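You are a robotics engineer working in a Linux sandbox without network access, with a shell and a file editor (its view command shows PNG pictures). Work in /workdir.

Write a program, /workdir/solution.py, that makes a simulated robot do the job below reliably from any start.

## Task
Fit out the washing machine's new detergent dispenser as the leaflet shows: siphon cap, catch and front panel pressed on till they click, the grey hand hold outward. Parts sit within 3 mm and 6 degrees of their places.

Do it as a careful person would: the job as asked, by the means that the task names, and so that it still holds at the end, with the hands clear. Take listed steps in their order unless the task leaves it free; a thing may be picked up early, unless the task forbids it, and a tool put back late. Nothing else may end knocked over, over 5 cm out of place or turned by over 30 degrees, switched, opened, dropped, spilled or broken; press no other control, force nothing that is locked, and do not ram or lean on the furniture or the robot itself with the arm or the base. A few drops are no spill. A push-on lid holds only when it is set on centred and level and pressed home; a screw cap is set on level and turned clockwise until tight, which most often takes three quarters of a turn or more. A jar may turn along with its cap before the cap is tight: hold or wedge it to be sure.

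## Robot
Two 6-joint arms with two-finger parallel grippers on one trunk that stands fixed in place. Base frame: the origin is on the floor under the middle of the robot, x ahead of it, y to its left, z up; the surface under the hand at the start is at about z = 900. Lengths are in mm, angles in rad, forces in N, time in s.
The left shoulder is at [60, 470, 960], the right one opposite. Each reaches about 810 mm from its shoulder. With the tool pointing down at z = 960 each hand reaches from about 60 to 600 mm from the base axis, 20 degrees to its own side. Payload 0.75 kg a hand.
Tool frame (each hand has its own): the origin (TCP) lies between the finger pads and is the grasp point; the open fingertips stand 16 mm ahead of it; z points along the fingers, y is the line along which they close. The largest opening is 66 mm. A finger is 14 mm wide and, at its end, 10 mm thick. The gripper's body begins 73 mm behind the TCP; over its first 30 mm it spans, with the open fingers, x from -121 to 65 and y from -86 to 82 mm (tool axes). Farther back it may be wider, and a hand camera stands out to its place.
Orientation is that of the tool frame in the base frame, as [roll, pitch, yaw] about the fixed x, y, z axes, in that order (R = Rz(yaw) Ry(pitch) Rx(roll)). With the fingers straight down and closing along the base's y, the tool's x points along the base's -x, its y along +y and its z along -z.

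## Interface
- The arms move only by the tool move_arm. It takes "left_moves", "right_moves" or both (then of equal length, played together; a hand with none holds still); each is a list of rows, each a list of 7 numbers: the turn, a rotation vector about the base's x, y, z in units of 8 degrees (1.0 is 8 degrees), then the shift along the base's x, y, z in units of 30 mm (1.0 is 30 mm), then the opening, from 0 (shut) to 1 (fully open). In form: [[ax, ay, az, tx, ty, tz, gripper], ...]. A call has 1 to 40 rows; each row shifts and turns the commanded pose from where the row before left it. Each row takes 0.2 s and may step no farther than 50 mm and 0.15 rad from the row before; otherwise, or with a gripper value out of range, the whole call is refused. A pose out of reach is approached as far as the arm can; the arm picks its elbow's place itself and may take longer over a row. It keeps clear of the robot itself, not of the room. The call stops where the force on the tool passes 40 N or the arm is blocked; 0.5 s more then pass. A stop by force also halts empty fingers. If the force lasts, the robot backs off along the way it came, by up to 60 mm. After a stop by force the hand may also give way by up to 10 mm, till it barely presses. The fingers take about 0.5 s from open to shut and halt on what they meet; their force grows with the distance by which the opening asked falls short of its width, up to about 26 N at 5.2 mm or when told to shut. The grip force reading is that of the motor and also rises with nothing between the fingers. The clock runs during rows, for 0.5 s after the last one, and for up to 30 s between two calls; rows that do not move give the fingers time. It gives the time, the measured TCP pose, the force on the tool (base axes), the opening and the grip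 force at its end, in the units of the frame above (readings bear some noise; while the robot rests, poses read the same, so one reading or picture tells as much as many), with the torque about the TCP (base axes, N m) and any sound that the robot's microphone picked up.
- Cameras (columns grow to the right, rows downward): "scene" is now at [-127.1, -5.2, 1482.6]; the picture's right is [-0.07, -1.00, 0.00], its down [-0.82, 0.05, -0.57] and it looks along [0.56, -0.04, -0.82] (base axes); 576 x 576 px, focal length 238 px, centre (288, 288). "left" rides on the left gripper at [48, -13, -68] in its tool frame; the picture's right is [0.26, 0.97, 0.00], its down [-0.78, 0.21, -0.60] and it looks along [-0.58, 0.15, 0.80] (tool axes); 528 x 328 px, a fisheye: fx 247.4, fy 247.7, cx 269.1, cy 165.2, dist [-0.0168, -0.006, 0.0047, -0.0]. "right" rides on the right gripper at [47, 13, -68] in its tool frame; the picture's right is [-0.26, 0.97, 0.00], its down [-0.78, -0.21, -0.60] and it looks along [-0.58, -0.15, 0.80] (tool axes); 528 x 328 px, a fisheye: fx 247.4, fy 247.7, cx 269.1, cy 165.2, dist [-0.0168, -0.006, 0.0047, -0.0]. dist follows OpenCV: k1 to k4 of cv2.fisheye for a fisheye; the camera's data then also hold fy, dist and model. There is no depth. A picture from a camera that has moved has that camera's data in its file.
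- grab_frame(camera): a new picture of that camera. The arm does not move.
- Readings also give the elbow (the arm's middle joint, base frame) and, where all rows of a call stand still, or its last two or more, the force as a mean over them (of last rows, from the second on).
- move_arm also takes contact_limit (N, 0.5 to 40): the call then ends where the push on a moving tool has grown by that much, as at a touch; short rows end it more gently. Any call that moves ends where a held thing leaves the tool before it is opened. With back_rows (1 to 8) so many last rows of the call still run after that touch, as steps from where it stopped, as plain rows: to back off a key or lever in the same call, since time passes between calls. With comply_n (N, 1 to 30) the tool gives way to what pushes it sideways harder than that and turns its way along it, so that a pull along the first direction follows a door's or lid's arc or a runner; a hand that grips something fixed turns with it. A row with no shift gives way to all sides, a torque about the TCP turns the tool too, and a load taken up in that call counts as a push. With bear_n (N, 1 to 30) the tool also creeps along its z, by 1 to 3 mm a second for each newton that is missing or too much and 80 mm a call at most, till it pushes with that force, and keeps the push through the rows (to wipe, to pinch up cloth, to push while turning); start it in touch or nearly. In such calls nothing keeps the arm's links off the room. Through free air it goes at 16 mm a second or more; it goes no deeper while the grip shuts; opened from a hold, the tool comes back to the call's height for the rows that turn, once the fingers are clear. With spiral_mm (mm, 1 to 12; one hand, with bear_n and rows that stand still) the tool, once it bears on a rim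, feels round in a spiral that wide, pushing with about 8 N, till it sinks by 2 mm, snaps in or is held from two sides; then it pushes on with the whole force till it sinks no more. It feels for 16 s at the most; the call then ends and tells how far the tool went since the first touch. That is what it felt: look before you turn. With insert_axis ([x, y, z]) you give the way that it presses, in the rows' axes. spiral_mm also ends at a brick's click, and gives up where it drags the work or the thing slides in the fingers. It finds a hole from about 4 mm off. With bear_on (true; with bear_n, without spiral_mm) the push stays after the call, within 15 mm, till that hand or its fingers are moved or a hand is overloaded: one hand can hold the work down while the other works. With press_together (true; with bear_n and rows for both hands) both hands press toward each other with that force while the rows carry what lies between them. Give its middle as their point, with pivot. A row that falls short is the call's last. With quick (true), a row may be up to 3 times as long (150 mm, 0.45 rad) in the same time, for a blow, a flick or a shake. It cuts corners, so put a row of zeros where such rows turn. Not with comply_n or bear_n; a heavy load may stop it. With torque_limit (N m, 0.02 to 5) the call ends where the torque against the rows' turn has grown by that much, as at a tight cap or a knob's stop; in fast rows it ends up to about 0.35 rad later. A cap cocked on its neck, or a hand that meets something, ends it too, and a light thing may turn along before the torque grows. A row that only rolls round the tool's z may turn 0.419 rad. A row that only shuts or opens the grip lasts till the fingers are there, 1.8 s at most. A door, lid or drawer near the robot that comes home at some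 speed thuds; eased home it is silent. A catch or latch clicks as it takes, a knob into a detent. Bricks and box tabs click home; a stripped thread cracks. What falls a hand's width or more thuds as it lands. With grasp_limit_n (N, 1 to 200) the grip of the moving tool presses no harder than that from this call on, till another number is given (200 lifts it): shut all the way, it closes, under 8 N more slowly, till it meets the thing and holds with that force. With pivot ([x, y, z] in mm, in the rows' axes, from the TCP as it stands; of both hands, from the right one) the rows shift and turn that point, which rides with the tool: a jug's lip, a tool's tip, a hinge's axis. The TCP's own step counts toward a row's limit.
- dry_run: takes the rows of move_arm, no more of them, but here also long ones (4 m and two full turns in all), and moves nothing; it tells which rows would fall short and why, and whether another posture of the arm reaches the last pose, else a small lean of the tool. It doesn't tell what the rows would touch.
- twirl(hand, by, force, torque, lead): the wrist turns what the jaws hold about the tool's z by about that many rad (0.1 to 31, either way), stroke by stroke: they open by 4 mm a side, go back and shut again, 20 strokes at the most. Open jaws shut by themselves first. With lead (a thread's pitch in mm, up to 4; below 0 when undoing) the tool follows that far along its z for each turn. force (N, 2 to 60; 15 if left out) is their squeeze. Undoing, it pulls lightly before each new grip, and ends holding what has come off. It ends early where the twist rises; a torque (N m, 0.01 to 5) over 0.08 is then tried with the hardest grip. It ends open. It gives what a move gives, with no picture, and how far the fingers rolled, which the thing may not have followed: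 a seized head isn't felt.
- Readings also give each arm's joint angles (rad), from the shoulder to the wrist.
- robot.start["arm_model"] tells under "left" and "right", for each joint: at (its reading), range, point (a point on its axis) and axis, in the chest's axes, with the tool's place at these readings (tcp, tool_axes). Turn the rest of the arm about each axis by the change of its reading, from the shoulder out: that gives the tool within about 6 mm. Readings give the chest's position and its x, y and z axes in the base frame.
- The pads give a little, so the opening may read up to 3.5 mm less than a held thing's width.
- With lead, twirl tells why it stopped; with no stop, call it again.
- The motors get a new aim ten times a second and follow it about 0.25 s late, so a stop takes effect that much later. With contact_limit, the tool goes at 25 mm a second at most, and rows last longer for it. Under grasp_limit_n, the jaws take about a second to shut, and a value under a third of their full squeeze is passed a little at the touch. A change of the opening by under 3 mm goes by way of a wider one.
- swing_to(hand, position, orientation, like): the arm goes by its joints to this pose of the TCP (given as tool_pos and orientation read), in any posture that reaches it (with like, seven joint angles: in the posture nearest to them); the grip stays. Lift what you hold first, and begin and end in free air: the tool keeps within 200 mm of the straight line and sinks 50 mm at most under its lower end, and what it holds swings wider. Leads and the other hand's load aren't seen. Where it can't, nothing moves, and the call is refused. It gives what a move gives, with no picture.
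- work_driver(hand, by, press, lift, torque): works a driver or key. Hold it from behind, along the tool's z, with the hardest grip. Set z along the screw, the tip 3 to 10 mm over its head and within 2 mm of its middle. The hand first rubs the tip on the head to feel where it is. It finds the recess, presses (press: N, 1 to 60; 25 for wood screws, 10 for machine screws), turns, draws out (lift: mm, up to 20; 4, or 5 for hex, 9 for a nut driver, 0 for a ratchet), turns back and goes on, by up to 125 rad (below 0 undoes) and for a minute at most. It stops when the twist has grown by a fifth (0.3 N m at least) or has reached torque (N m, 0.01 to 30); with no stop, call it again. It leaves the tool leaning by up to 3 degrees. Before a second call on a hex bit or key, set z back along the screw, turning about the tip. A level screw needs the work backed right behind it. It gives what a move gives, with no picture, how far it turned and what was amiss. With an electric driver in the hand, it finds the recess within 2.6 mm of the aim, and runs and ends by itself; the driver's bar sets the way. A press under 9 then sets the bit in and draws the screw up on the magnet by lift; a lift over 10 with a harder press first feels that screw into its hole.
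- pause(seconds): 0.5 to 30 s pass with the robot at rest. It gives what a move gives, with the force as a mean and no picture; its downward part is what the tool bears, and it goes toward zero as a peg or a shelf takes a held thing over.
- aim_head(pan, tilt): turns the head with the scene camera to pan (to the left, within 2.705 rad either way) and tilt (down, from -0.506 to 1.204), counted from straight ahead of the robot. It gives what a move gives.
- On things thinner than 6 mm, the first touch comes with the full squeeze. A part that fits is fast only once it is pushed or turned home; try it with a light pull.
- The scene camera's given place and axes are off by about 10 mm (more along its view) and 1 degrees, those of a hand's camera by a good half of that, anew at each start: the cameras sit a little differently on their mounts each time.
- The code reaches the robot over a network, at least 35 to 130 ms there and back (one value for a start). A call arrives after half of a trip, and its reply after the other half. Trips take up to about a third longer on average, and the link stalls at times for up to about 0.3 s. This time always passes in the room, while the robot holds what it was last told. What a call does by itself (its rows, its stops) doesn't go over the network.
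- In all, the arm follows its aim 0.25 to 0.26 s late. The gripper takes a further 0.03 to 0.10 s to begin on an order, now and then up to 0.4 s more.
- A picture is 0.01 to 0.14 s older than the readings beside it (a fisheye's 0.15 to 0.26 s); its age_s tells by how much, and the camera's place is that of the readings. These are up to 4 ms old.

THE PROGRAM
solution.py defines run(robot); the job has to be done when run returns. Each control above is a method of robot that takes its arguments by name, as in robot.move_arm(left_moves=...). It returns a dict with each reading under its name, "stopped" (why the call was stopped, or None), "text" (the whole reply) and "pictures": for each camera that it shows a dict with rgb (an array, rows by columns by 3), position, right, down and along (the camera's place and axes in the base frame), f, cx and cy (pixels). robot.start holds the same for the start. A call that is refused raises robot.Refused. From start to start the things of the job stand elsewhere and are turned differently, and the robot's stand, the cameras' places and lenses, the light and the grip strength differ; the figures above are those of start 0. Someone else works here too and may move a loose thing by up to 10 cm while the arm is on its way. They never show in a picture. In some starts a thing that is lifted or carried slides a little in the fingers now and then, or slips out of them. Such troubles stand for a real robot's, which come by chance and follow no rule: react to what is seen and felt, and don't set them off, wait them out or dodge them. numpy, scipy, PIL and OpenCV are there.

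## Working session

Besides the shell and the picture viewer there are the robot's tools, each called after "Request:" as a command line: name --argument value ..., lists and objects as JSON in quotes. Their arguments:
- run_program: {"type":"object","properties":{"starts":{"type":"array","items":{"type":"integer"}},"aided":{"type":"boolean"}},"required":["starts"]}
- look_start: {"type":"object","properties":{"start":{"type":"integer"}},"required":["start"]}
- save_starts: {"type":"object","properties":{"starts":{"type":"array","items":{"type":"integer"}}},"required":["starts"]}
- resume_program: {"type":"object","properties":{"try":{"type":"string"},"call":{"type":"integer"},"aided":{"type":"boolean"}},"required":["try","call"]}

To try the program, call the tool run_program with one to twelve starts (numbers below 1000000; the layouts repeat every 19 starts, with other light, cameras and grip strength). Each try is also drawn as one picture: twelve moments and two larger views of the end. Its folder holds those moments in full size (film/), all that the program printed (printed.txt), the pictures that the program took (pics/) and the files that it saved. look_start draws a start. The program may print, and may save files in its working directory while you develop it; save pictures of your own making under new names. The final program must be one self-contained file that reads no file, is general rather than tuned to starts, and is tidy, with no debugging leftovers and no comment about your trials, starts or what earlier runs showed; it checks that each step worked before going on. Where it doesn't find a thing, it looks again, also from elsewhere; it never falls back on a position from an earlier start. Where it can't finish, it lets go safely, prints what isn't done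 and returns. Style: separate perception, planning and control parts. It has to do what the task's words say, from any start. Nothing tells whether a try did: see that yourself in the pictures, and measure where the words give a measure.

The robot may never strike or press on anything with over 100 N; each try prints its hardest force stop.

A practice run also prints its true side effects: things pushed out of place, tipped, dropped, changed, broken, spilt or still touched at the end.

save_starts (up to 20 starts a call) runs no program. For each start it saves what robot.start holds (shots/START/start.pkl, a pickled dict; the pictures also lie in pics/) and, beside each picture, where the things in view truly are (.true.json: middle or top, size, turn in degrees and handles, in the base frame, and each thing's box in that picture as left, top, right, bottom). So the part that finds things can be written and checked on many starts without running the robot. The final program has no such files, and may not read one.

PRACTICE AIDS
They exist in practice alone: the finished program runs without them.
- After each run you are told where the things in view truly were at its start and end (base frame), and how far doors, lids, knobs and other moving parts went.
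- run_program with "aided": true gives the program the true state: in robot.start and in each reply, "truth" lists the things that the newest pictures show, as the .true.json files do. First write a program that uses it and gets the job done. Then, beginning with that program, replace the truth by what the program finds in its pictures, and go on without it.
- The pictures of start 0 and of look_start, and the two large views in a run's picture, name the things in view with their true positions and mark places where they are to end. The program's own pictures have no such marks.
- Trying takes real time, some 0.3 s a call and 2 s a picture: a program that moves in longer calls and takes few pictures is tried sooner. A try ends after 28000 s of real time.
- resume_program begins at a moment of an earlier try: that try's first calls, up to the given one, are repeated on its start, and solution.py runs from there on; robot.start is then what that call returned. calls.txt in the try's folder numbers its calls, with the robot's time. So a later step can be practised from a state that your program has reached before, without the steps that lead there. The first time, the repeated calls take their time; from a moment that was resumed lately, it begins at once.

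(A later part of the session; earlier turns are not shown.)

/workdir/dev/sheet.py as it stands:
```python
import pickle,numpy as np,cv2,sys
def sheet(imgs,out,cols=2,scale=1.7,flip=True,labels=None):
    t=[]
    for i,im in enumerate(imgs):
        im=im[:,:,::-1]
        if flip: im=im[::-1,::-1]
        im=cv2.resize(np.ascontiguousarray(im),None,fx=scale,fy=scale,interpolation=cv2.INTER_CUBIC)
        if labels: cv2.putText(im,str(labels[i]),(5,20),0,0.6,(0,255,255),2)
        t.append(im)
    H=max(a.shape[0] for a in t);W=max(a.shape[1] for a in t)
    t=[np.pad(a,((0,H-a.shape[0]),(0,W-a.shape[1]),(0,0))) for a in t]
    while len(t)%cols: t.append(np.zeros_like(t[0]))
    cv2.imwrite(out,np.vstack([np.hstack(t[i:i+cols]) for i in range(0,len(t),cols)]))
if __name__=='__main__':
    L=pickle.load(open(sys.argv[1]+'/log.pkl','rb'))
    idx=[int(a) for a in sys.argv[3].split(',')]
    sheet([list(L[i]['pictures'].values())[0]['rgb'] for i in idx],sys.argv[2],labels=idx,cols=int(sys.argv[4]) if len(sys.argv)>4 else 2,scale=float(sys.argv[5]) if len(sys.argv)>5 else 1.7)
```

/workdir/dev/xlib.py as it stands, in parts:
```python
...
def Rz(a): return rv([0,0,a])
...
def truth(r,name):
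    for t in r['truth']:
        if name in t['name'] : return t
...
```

```bash
cd /workdir; cut -c1-150 runs/004_start6/printed.txt | head -90; python3 - <<'E'
import pickle
L=pickle.load(open('/workdir/runs/004_start6/log.pkl','rb'))
for i,r in enumerate(L): print(i,r['tag'])
E
python3 dev/sheet.py runs/004_start6 view/a.png 0,1,2,3,4,5,6,7,8 3 1.2;python3 dev/sheet.py runs/004_start6 view/b.png 9,10,11,12,13,14,15,16,17 3 1.2
```

```text
left cmd [ 330.  230. 1110.] err [ 3.  -3.  -5.9] [0.6 1.4 0.1] F [12.9, -12.3, 8.9] stop None t 1.6 []
left cmd [ 442.   258.3 1038.4] err [-2.5  0.6  2. ] [-0.8  1.4  0.6] F [-18.4, 12.3, -7.6] stop None t 3.5 []
left cmd [ 418.7  291.8 1023.3] err [ 0.9 -1.1 -5.6] [0.8 2.8 0.1] F [14.6, -9.7, 4.1] stop None t 5.1 []
left cmd [ 455.   307.1 1024.3] err [-2.8  1.2  1.7] [ 0.   1.3 -0. ] F [-16.8, 3.9, -6.1] stop None t 6.6 []
left cmd [ 417.5  283.9 1060. ] err [ 6.3 -0.  -9.7] [ 0.4  2.8 -0.1] F [17.2, -6.2, 3.7] stop None t 7.7 []
left cmd [ 385.2  264.3 1057.7] err [ 1.8  0.  -6.3] [ 0.1  1.  -0.3] F [13.2, -6.9, 5.0] stop None t 10.9 []
left cmd [ 408.8  279.  1021. ] err [-2.6  0.9  6.8] [-0.8 -0.5 -0.1] F [0.6, -1.7, 6.2] stop None t 11.9 []
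left cmd [ 417.4  248.4 1021. ] err [-3.6  3.1  0.6] [ 0.3 -0.2 -0.2] F [-10.6, 9.9, -5.2] stop None t 13.9 []
none (0, 0, 30) -130 65
left cmd [ 445.   249.3 1026.8] err [-4.2  0.8  1. ] [ 1.1 -0.1 -0.4] F [-14.8, 7.5, -6.3] stop None t 16.1 []
none (90, 35, 40) 0 85
none (90, 35, 40) -45 60
none (90, 35, 40) 45 60
none (90, 35, 40) -100 65
none (90, 35, 40) 100 65
none (90, 35, 40) 0 45
none (90, 35, 40) 180 70
none (85, 0, 30) 0 85
none (85, 0, 30) -45 60
none (85, 0, 30) 45 60
none (85, 0, 30) -100 65
none (85, 0, 30) 100 65
none (85, 0, 30) 0 45
none (85, 0, 30) 180 70
left cmd [ 410.5  243.5 1061.7] err [  2.1  -0.9 -10.7] [1.8 1.  0. ] F [11.9, -8.1, 2.0] stop None t 17.9 []
left cmd [ 444.3  209.4 1035.5] err [-2.5  2.7  1. ] [-0.5  1.3  0.5] F [-17.1, 13.6, -9.5] stop None t 22.9 []
left cmd [493.2 200.6 989.4] err [-7.  0.  0.] [-0.5  1.5  0.2] F [-21.8, 15.8, -7.8] stop None t 24.1 []
left cmd [479.7 222.4 998.1] err [ -2.7   0.5 -14.6] [ 0.6  2.7 -0.1] F [18.0, -9.8, 1.9] stop None t 25.8 []
left cmd [ 434.8  224.7 1041.7] err [  0.1   1.  -12.5] [-0.   2.1 -0.1] F [15.9, -8.8, 3.4] stop None t 27.1 []
left cmd [ 432.2  225.3 1033.8] err [-4.1  2.8  1. ] [ 0.  -0.5 -0.6] F [-14.5, 11.3, -7.2] stop None t 30.2 []
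left cmd [476.  223.2 986.9] err [-6.7  0.9  0.3] [ 0.3 -0.1 -0.1] F [-16.3, 10.5, -5.0] stop None t 31.4 []
left cmd [ 432.2  225.3 1033.8] err [  3.5   0.7 -12.7] [ 0.7  0.7 -0.2] F [19.2, -12.2, 3.4] stop None t 32.7 []
left cmd [ 430.6  222.1 1041.2] err [-5.   1.3  1.2] [0.6 1.5 0.1] F [-15.0, 8.4, -7.6] stop None t 37.3 []
left cmd [473.7 218.7 997.4] err [-7.3  2.   0.6] [ 0.9  1.9 -0.1] F [-17.4, 7.1, -3.3] stop None t 38.5 []
left cmd [ 387.5  225.5 1075. ] err [ 3.1 -0.3 -7.9] [ 0.9  2.4 -0.1] F [16.0, -8.7, 4.5] stop None t 40.2 []
left cmd [ 330.  230. 1110.] err [ 0.9 -0.4 -9.5] [ 0.3  1.8 -0.3] F [0.8, 0.4, -7.9] stop None t 43.3 []
left cmd [ 385.4  232.2 1074.8] err [-3.3  0.   1.3] [ 1.1 -0.2 -1. ] F [-15.0, 12.7, -9.5] stop None t 47.5 []
left cmd [468.4 235.4 997. ] err [-7.5  0.3  0.4] [ 1.1  0.4 -0.2] F [-17.2, 11.1, -4.5] stop None t 48.9 []
left cmd [467.4 236.5 996.7] err [ -2.2  -1.6 -11. ] [ 0.7  1.1 -0.1] F [12.8, -11.4, 0.0] stop None t 52.4 []
left cmd [ 385.   232.6 1074.7] err [ 0.1 -0.2 -9.4] [ 0.6  0.8 -0.3] F [6.8, -5.8, -1.7] stop None t 54.1 []
left cmd [ 330.  230. 1110.] err [-4.7  0.5  1.7] [-0.5  0.1  0.1] F [-12.4, 8.9, -10.9] stop None t 56.0 []
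left cmd [ 389.   227.2 1072.6] err [-6.2  0.8  2.5] [1.3 1.6 0.4] F [-10.4, 7.2, -4.7] stop None t 60.8 []
left cmd [477.5 223.  991.6] err [-7.9  2.5 -1.9] [1.5 1.9 0.3] F [-16.8, 11.2, -3.9] stop None t 62.4 []
left cmd [ 389.   227.2 1072.6] err [  3.2  -0.4 -10. ] [2.2 2.4 0.2] F [15.2, -10.9, 3.4] stop None t 64.2 []
left cmd [ 330.  230. 1110.] err [ 1.3 -3.  -6. ] [ 0.4  1.3 -0.1] F [13.9, -11.6, 7.9] stop None t 69.0 []
left cmd [ 369.3  253.7 1072.2] err [-3.   0.2  6.2] [-0.5 -0.8 -0.5] F [0.9, -1.5, 6.5] stop None t 70.7 []
left cmd [428.2 289.3 990.5] err [-3.9 -2.2  6.9] [-0.7 -0.6  0.1] F [1.9, -1.6, 5.8] stop None t 72.0 []
left cmd [401.5 275.2 998.1] err [-1.5  0.4 -6.4] [0.2 2.2 0.4] F [14.7, -6.7, 2.3] stop None t 74.7 []
left cmd [405.8 282.1 998.1] err [-6.2  2.7  1.8] [-0.1 -0.  -0.6] F [-11.0, 10.0, -4.4] stop None t 78.0 []
left cmd [407.1 270.4 997. ] err [-5.7  1.9  1.8] [0.1 1.6 0.1] F [-14.8, 5.1, -4.9] stop None t 82.3 []
none (-50, 5, 40) 100 65
left cmd [ 383.9  258.3 1040.9] err [ -0.2   1.8 -12.9] [ 0.8  3.4 -0.1] F [1.2, 1.2, -8.5] stop None t 83.5 []
left cmd [ 371.4  271.5 1040.7] err [-0.9 -1.7 -2.1] [-0.1  0.3 -0.6] F [10.3, -6.8, 2.9] stop None t 86.8 []
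left cmd [389.2 289.3 996.7] err [-3.8 -1.6  6.4] [-0.8 -0.6 -0.3] F [-0.3, -1.6, 6.4] stop None t 87.8 []
left cmd [ 353.7  253.7 1074.7] err [ -1.7   0.9 -10.3] [ 0.9  1.1 -0.4] F [2.3, -0.4, -7.9] stop None t 89.5 []
left cmd [ 330.  230. 1110.] err [-4.1 -0.7  1.1] [-0.6 -0.1  0.3] F [-11.0, 8.3, -9.8] stop None t 91.3 []
left cmd [ 357.7  248.3 1072.6] err [-3.3 -1.4  2.5] [1.2 1.4 0.5] F [3.9, -5.1, 7.0] stop None t 96.1 []
left cmd [399.3 275.8 991.6] err [-4.  -1.3  5.4] [1.  1.1 0.4] F [1.4, -2.2, 6.1] stop None t 97.5 []
none (-108, 0, 20) 0 85
left cmd [ 378.5  262.  1037.1] err [ -0.5   1.6 -13.3] [2.6 2.9 0.3] F [1.4, -0.7, -7.3] stop None t 98.7 []
left cmd [ 305.1  268.2 1010.1] err [-1.1  0.9 -0.9] [2.  2.2 0.7] F [9.4, -7.8, 3.1] stop None t 100.4 []
left cmd [294.4 284.6 953.1] err [-3.5  0.2  2.5] [1.6 1.5 0.3] F [3.8, -6.6, 4.4] stop None t 101.6 []
none (-108, 0, 20) 45 60
none (-108, 0, 20) -100 65
none (-108, 0, 20) 100 65
none (-108, 0, 20) 0 45
none (-108, 0, 20) 180 70
left cmd [ 250.  300. 1150.] err [-4.2  0.   3.7] [-0.6  0.2 -0.6] F [-8.2, 6.4, -11.2] stop None t 106.8 []
right cmd [ 290.  -155.4 1124.6] err [ 1.4  3.8 -3.9] [-0.7  0.7  0.1] F [11.2, 15.3, 10.5] stop None t 107.9 []
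right cmd [ 382.4 -331.8 1022.6] err [ 0.8 -2.   0.1] [-1.4  0.5  0.4] F [11.8, 6.0, 4.0] stop None t 111.4 []
right cmd [ 400.6 -362.6  975.2] err [-1.6 -1.  10.1] [-1.2 -0.7 -0. ] F [2.2, 2.0, 6.2] stop None t 112.4 []
right cmd [ 420.  -370.4  972.8] err [-0.5 -2.3  6.1] [ 0.4 -0.8 -0.5] F [5.3, 2.7, 3.6] stop None t 115.1 []
none blue liquid flap -20 50
none blue liquid flap 80 50
no path
none blue liquid flap -70 60
right cmd [ 409.8 -371.2  975.8] err [-0.  -2.1 -0.6] [0.6 0.8 0.1] F [14.5, 1.6, -1.8] stop None t 117.2 []
no path
right cmd [ 388.9 -337.8 1023. ] err [-3.5 -4.6 -5. ] [ 0.8  1.4 -0. ] F [1.2, -0.8, -7.9] stop None t 118.9 []
right cmd [ 372.4 -244.2 1006.8] err [-3.1 -4.3  3.2] [ 1.2  0.9 -0.7] F [-12.4, -9.3, -6.0] stop None t 121.9 []
right cmd [ 386.3 -237.5  952.6] err [-2.2 -1.4  9.5] [ 1.   0.8 -0.4] F [2.3, 1.1, 5.5] stop None t 122.9 []
right cmd [ 370.4 -260.   961.5] err [-1.8 -1.5 -1.9] [-0.   1.6  1. ] F [11.5, 8.3, 0.7] stop None t 124.6 []
right cmd [ 359.4 -263.2  961.8] err [-4.  -5.6  2.8] [ 0.3 -0.1  0.7] F [-7.2, -9.8, -3.2] stop None t 126.6 []
right cmd [ 353.6 -262.2 1013.2] err [-1.3 -4.1 -7.4] [-0.8  0.6  0.3] F [0.3, -0.5, -7.9] stop None t 127.8 []
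right cmd [ 361.3 -257.3 1013.2] err [-4.6 -3.1  2.8] [0.3 1.5 0.1] F [-11.9, -3.1, -5.5] stop None t 131.1 []
right cmd [ 370.5 -256.1  961.8] err [-1.8 -2.9  7.6] [0.3 1.  0.7] F [1.3, 1.1, 5.8] stop None t 132.1 []
right cmd [ 362.7 -242.6  960.9] err [-2.  -4.3  3.4] [-0.7  2.  -0.2] F [-13.5, -7.1, -3.3] stop None t 134.2 []
right cmd [ 349.1 -253.  1054.4] err [-0.7 -0.8 -8.4] [-1.4  3.3  0.6] F [-0.8, 1.2, -8.6] stop None t 135.9 []
right cmd [ 340. -260. 1100.] err [ 1.3 -1.1 -1. ] [0.4 1.3 0.3] F [-4.2, -3.7, -7.8] stop None t 139.4 []
right cmd [ 346.8 -262.6 1054.4] err [-0.7 -3.1  4.8] [-0.6 -0.7  0.4] F [-5.7, -7.8, -3.2] stop None t 142.8 []
0 d
1 disp (0, 0, 30) 0 80
2 disp (0, 0, 30) -45 60
3 disp (0, 0, 30) -90 60
4 disp (0, 0, 30) 0 55
5 disp (0, 0, 30) 45 55
6 disp (0, 0, 30) 90 65
7 disp (30, -45, 40) 0 85
8 disp (30, -45, 40) -45 60
9 disp (30, -45, 40) 45 60
10 disp (30, -45, 40) -100 65
11 disp (30, -45, 40) 100 65
12 disp (30, -45, 40) 0 45
13 disp (30, -45, 40) 180 70
14 disp (-50, 5, 40) 0 85
15 disp (-50, 5, 40) -45 60
16 disp (-50, 5, 40) 45 60
17 disp (-50, 5, 40) -100 65
18 disp (-50, 5, 40) 0 45
19 disp (-50, 5, 40) 180 70
20 disp (-108, 0, 20) -45 60
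21 blue liquid flap 30 85
22 blue liquid flap 30 55
23 blue liquid flap 30 30
24 green release catch 30 85
25 green release catch 30 55
26 green release catch -20 50
27 green release catch 80 50
28 green release catch 130 60
29 green release catch -70 60
30 green release catch 30 30
31 green release catch 90 30
32 dispenser front panel 30 85
33 dispenser front panel 30 55
34 dispenser front panel 80 50
35 dispenser front panel 130 60
36 dispenser front panel 30 30
37 dispenser front panel 90 30
```

View /workdir/view/a.png

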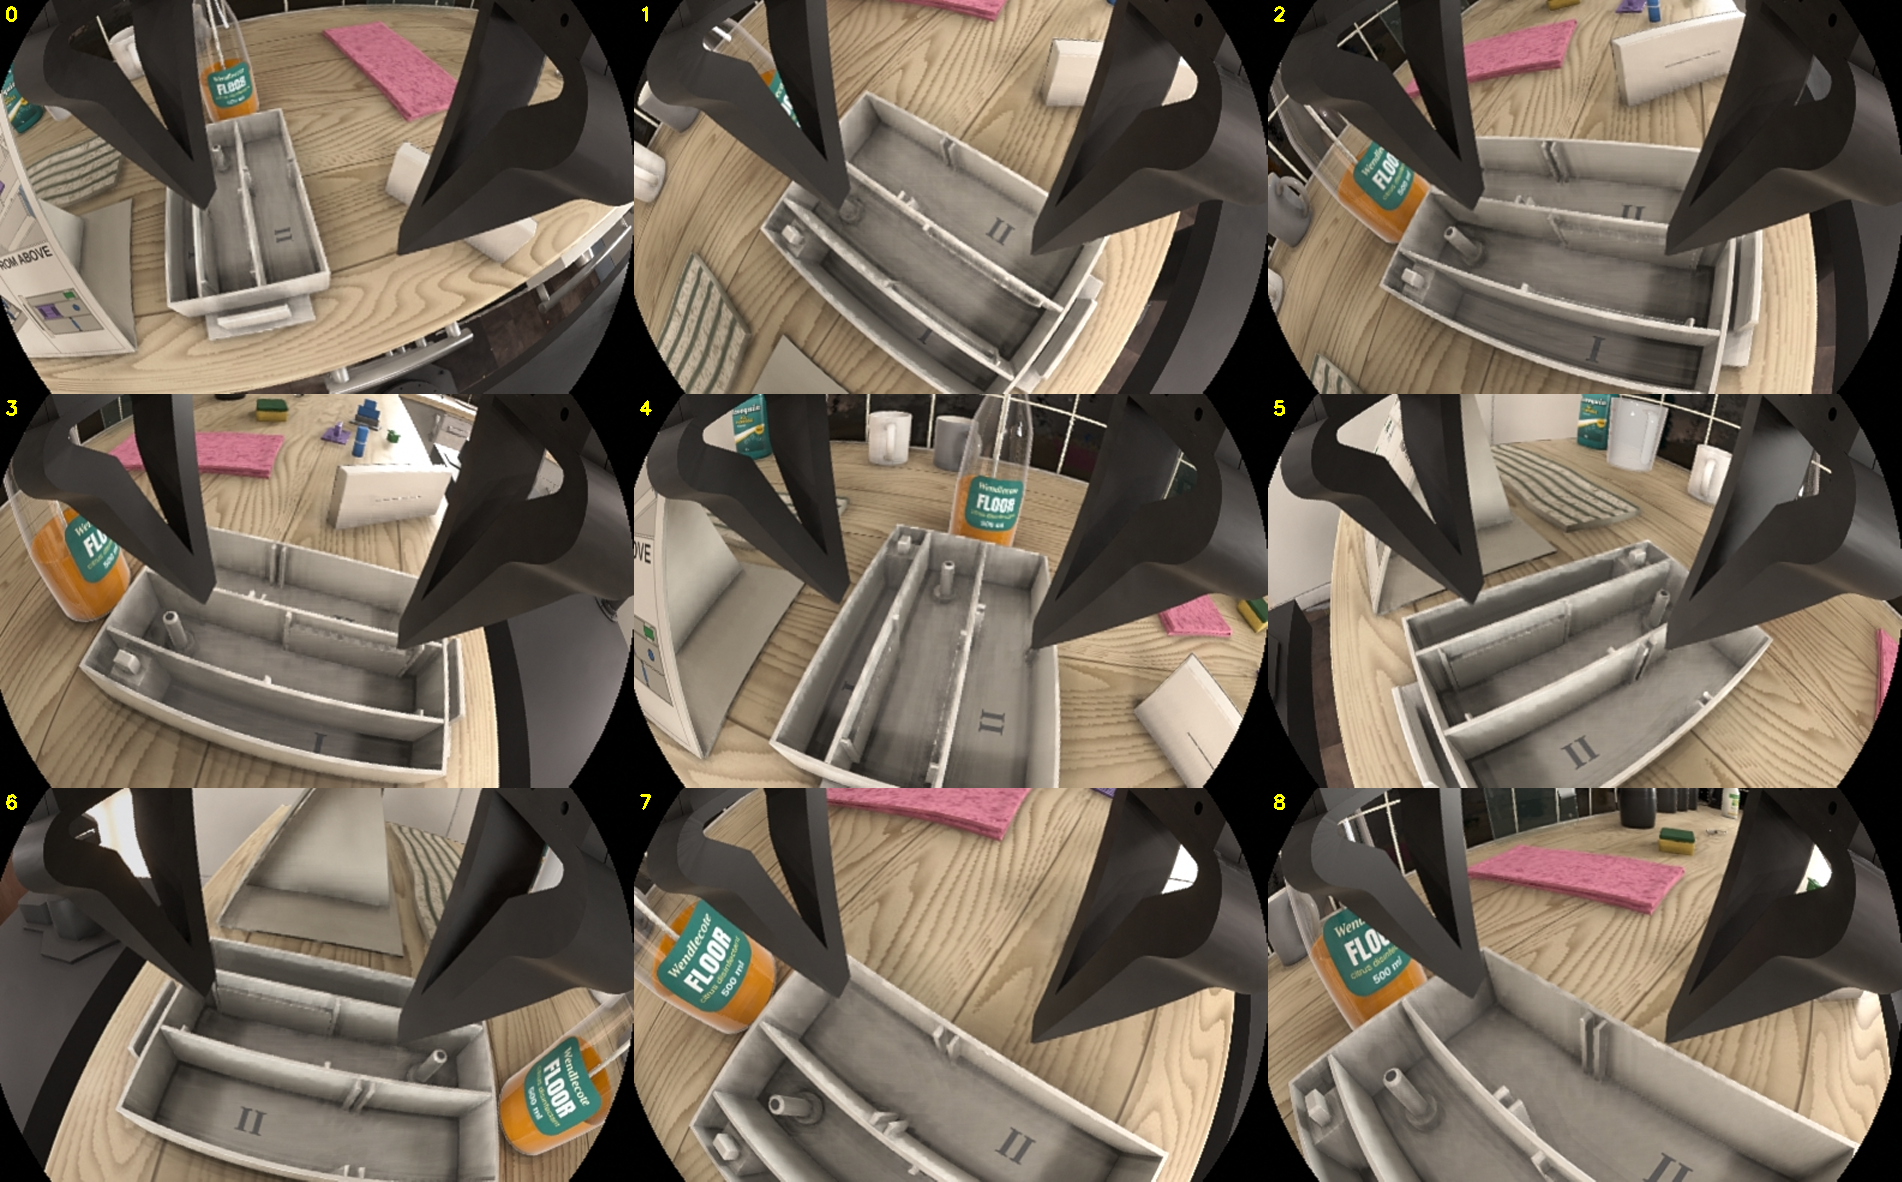

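```bash
cd /workdir; python3 dev/sheet.py runs/004_start6 view/a.png 9,10,11,13 2 1.8;python3 dev/sheet.py runs/004_start6 view/b.png 15,16,18,20 2 1.8; python3 dev/sheet.py runs/004_start6 view/c.png 21,22,23,25,27,30,33,34,37 3 1.2
```

```text
(no output)
```

View /workdir/view/a.png

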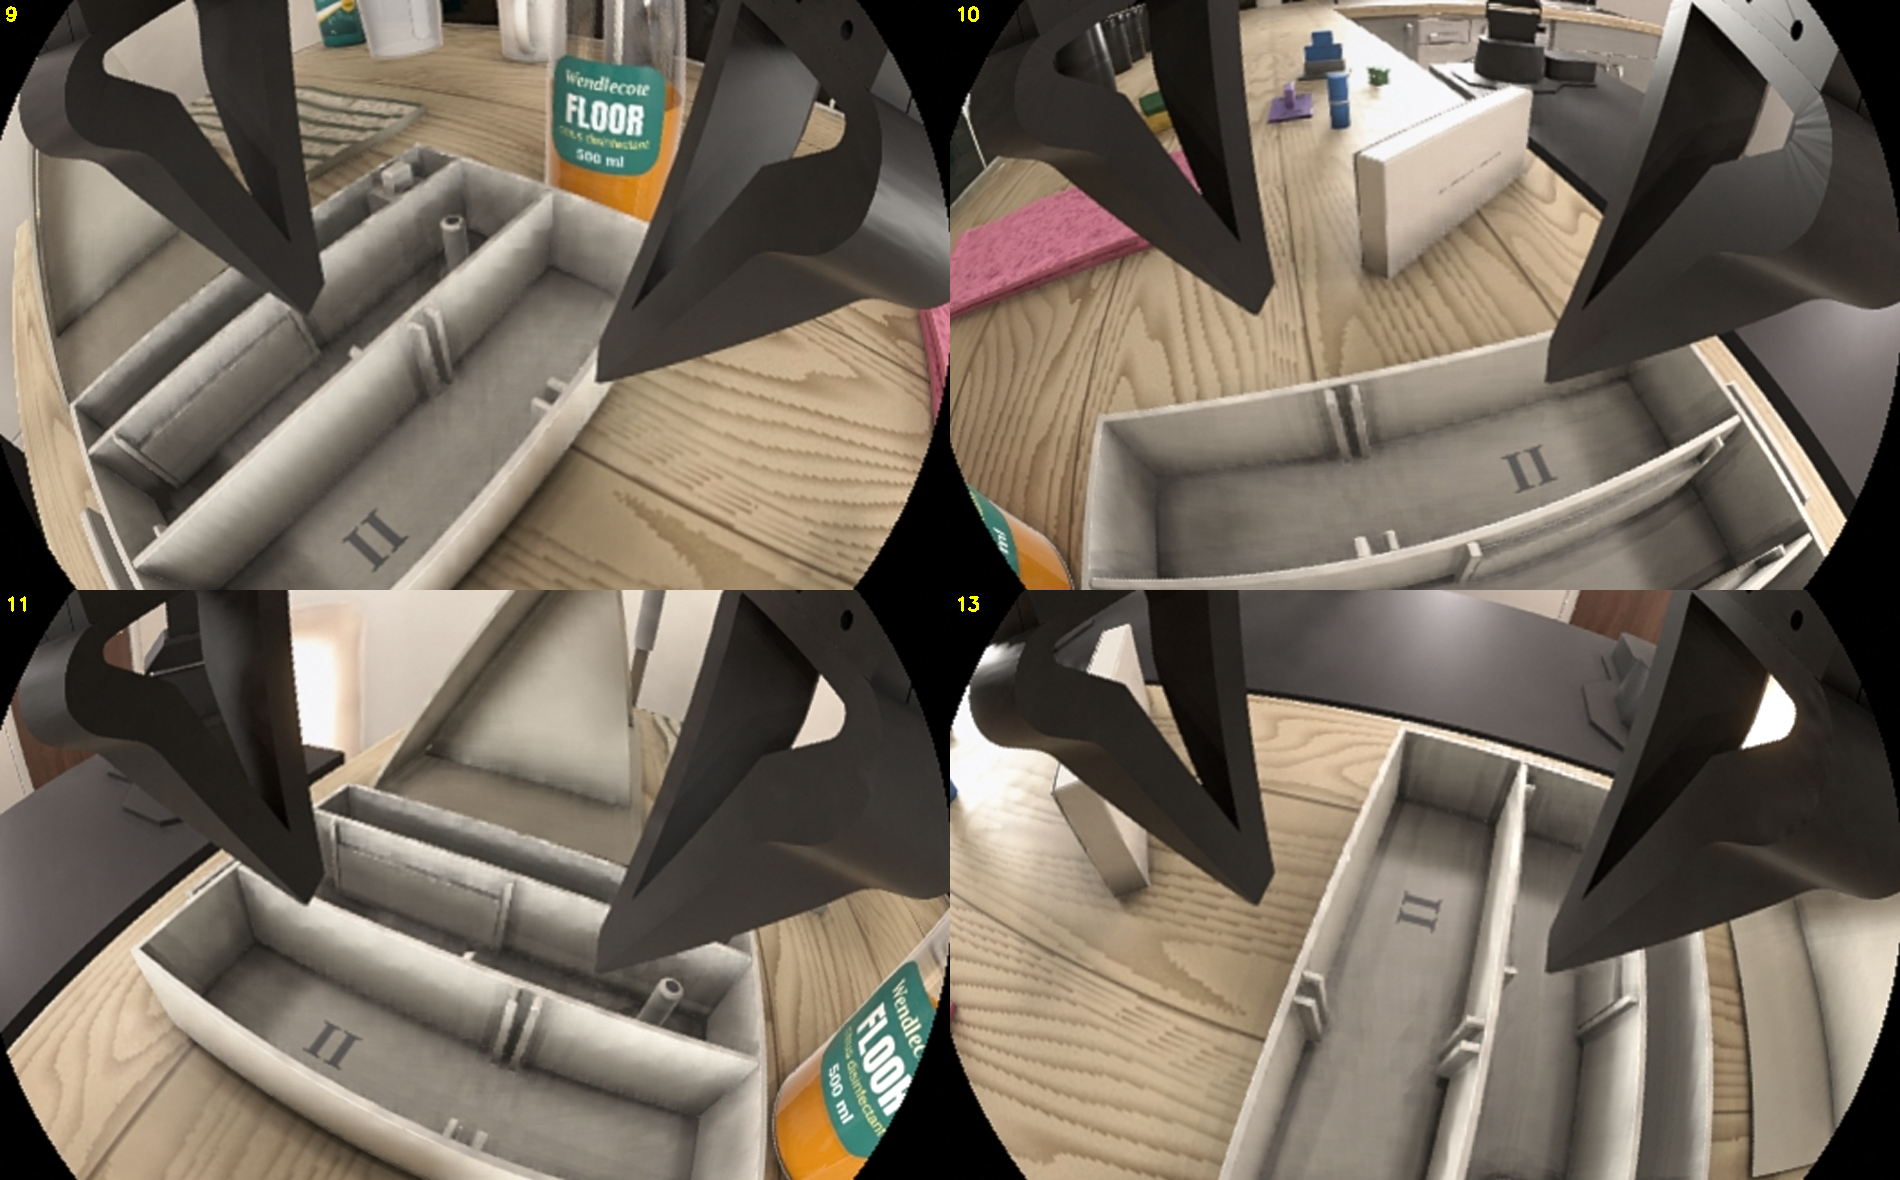

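View /workdir/view/b.png

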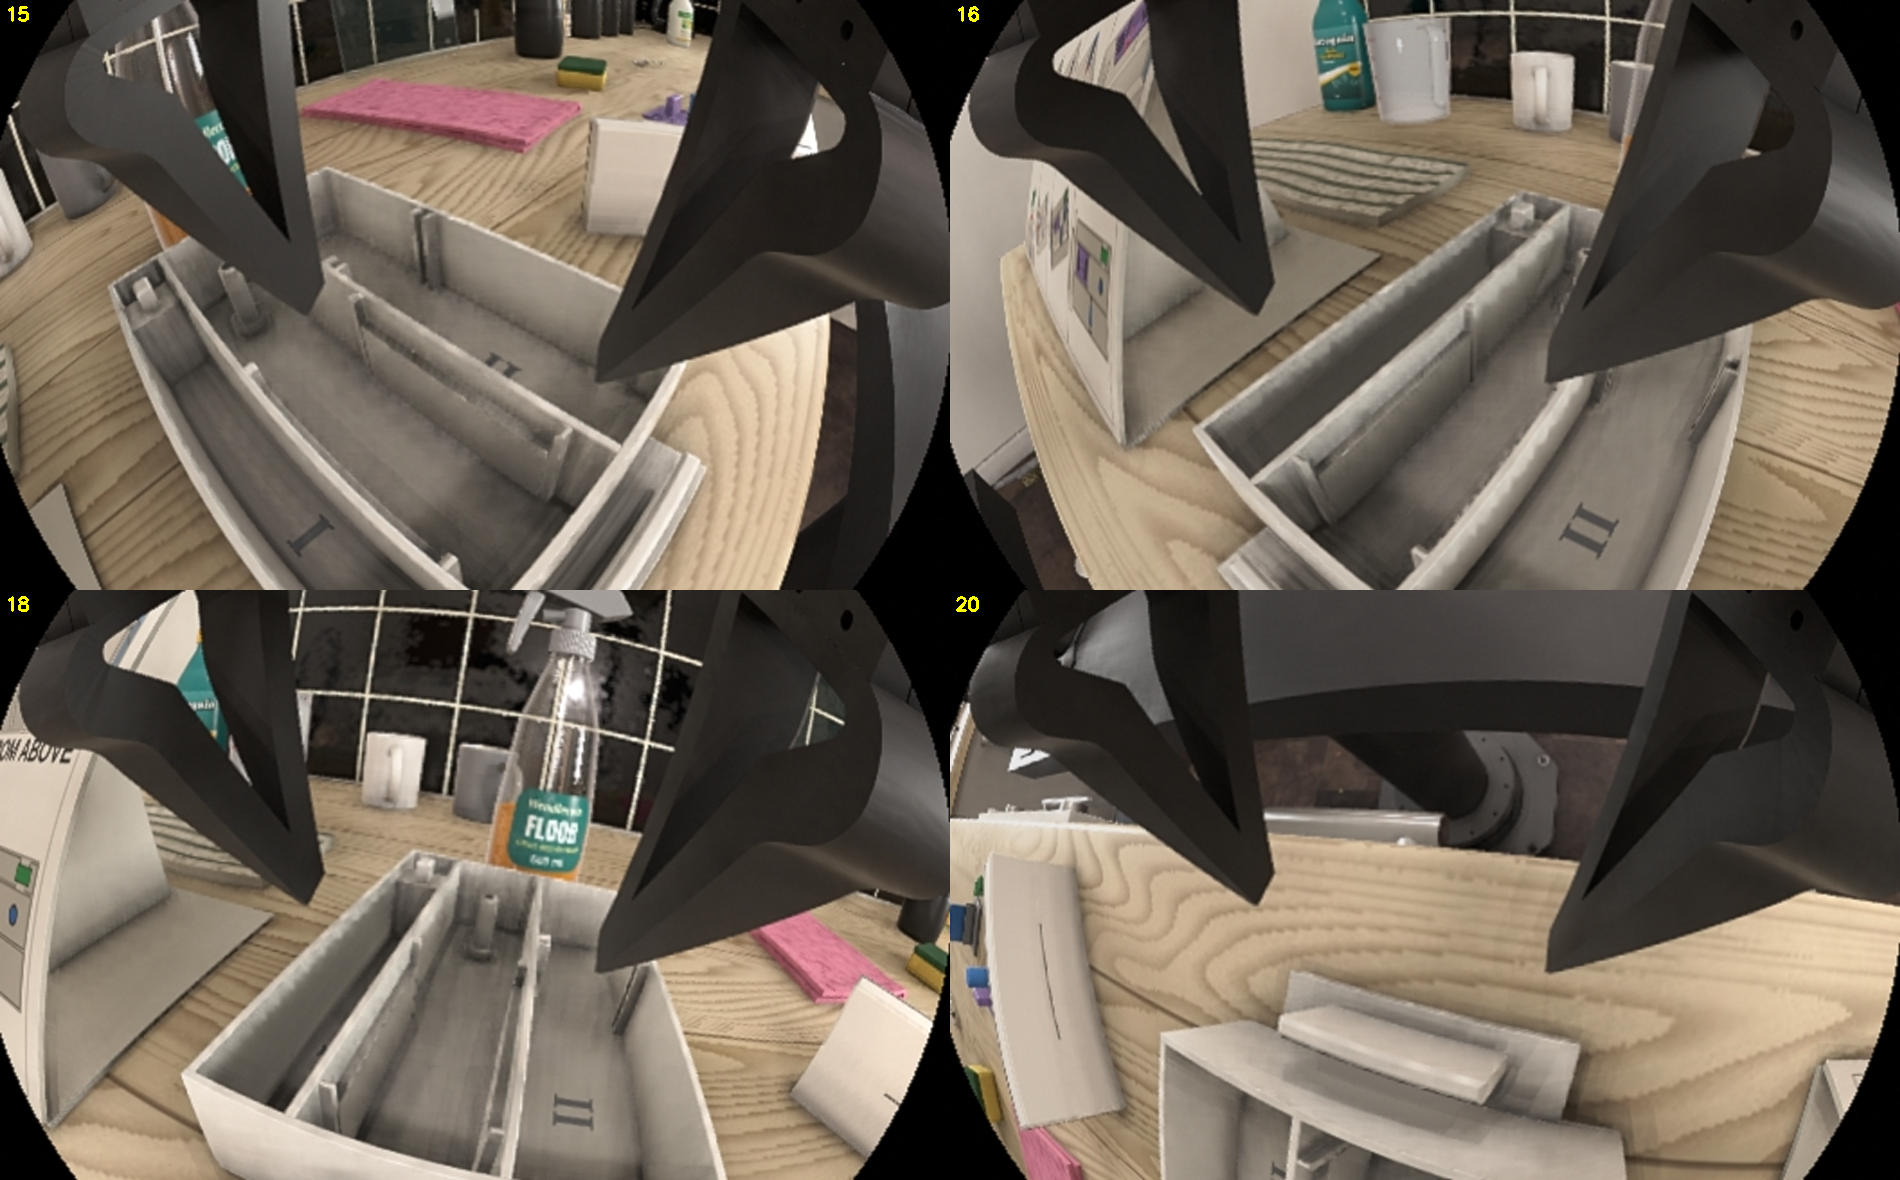

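View /workdir/view/c.png

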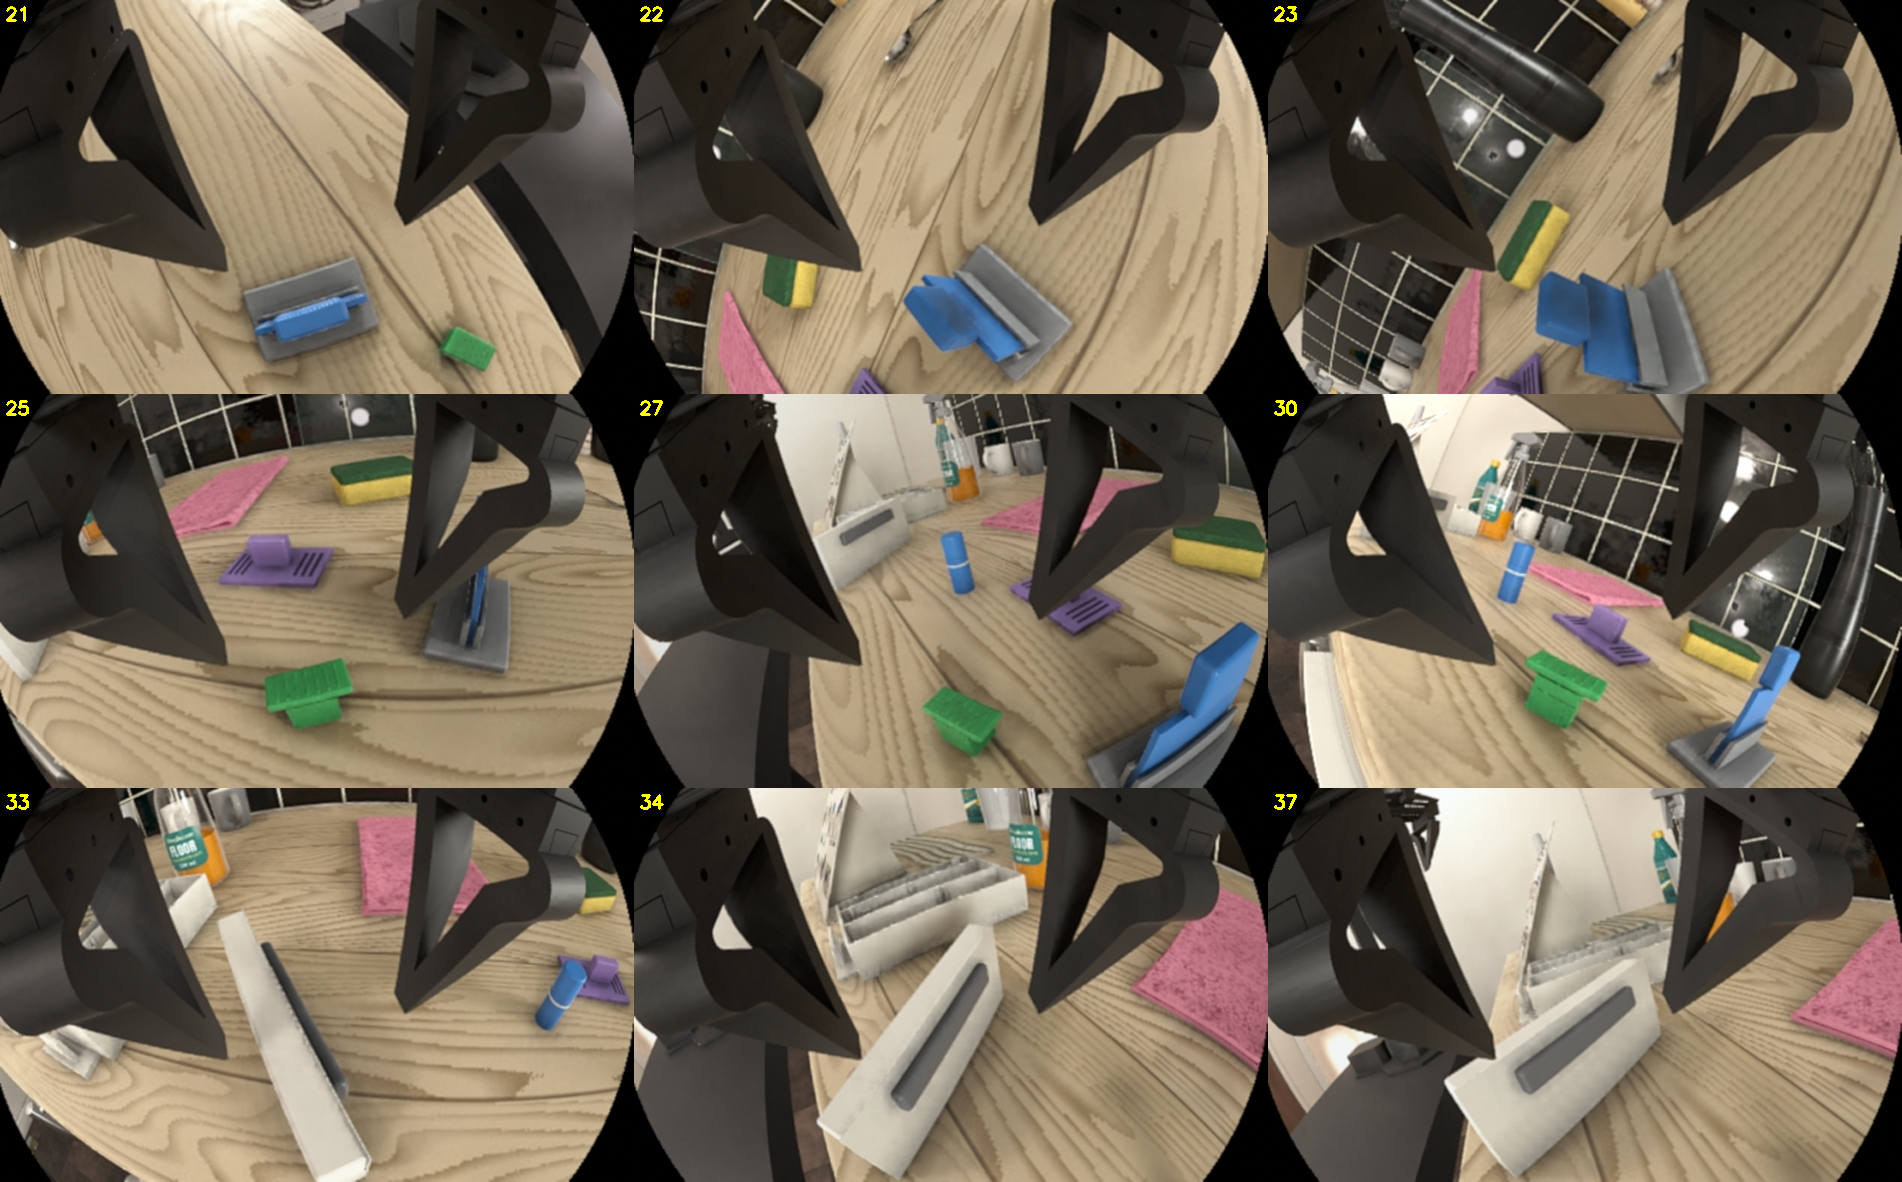

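```bash
cd /workdir; cat > dev/geo0.py <<'E'
import sys; sys.path.insert(0,'/workdir/dev')
from xlib import *
def camof(c): return np.array(c['position'],float), np.array([c['right'],c['down'],c['along']],float).T
def proj(c,P):
    r=np.hypot(P[...,0],P[...,1])+1e-9; th=np.arctan2(r,P[...,2]); k=c['dist']; t2=th*th
    s=th*(1+t2*(k[0]+t2*(k[1]+t2*(k[2]+t2*k[3]))))/r
    return np.stack([c['f']*s*P[...,0]+c['cx'],c['fy']*s*P[...,1]+c['cy']],-1)
def rect(c,t,z,sc=3,W=150,H=100):
    X,Y=np.meshgrid(np.arange(-W,W,1/sc),np.arange(H,-H,-1/sc))
    P=np.stack([X,Y,X*0+z],-1)@Rz(np.radians(t['yaw'])).T+[t['centre'][0],t['centre'][1],900]
    p,R=camof(c); uv=proj(c,(P-p)@R).astype(np.float32)
    return cv2.remap(c['rgb'][:,:,::-1],uv[...,0],uv[...,1],cv2.INTER_CUBIC)
if __name__=='__main__':
    L=pickle.load(open('runs/004_start6/log.pkl','rb'))
    ims=[rect(L[i]['pictures']['left'],truth(L[i],'detergent'),51) for i in (0,1,3,6)]
    for im in ims: cv2.rectangle(im,(450-92*3,300-210),(450+118*3,300+210),(0,0,255),1)
    cv2.imwrite('view/a.png',np.vstack([np.hstack(ims[:2]),np.hstack(ims[2:])]))
E
python3 dev/geo0.py
```

```text
(no output)
```

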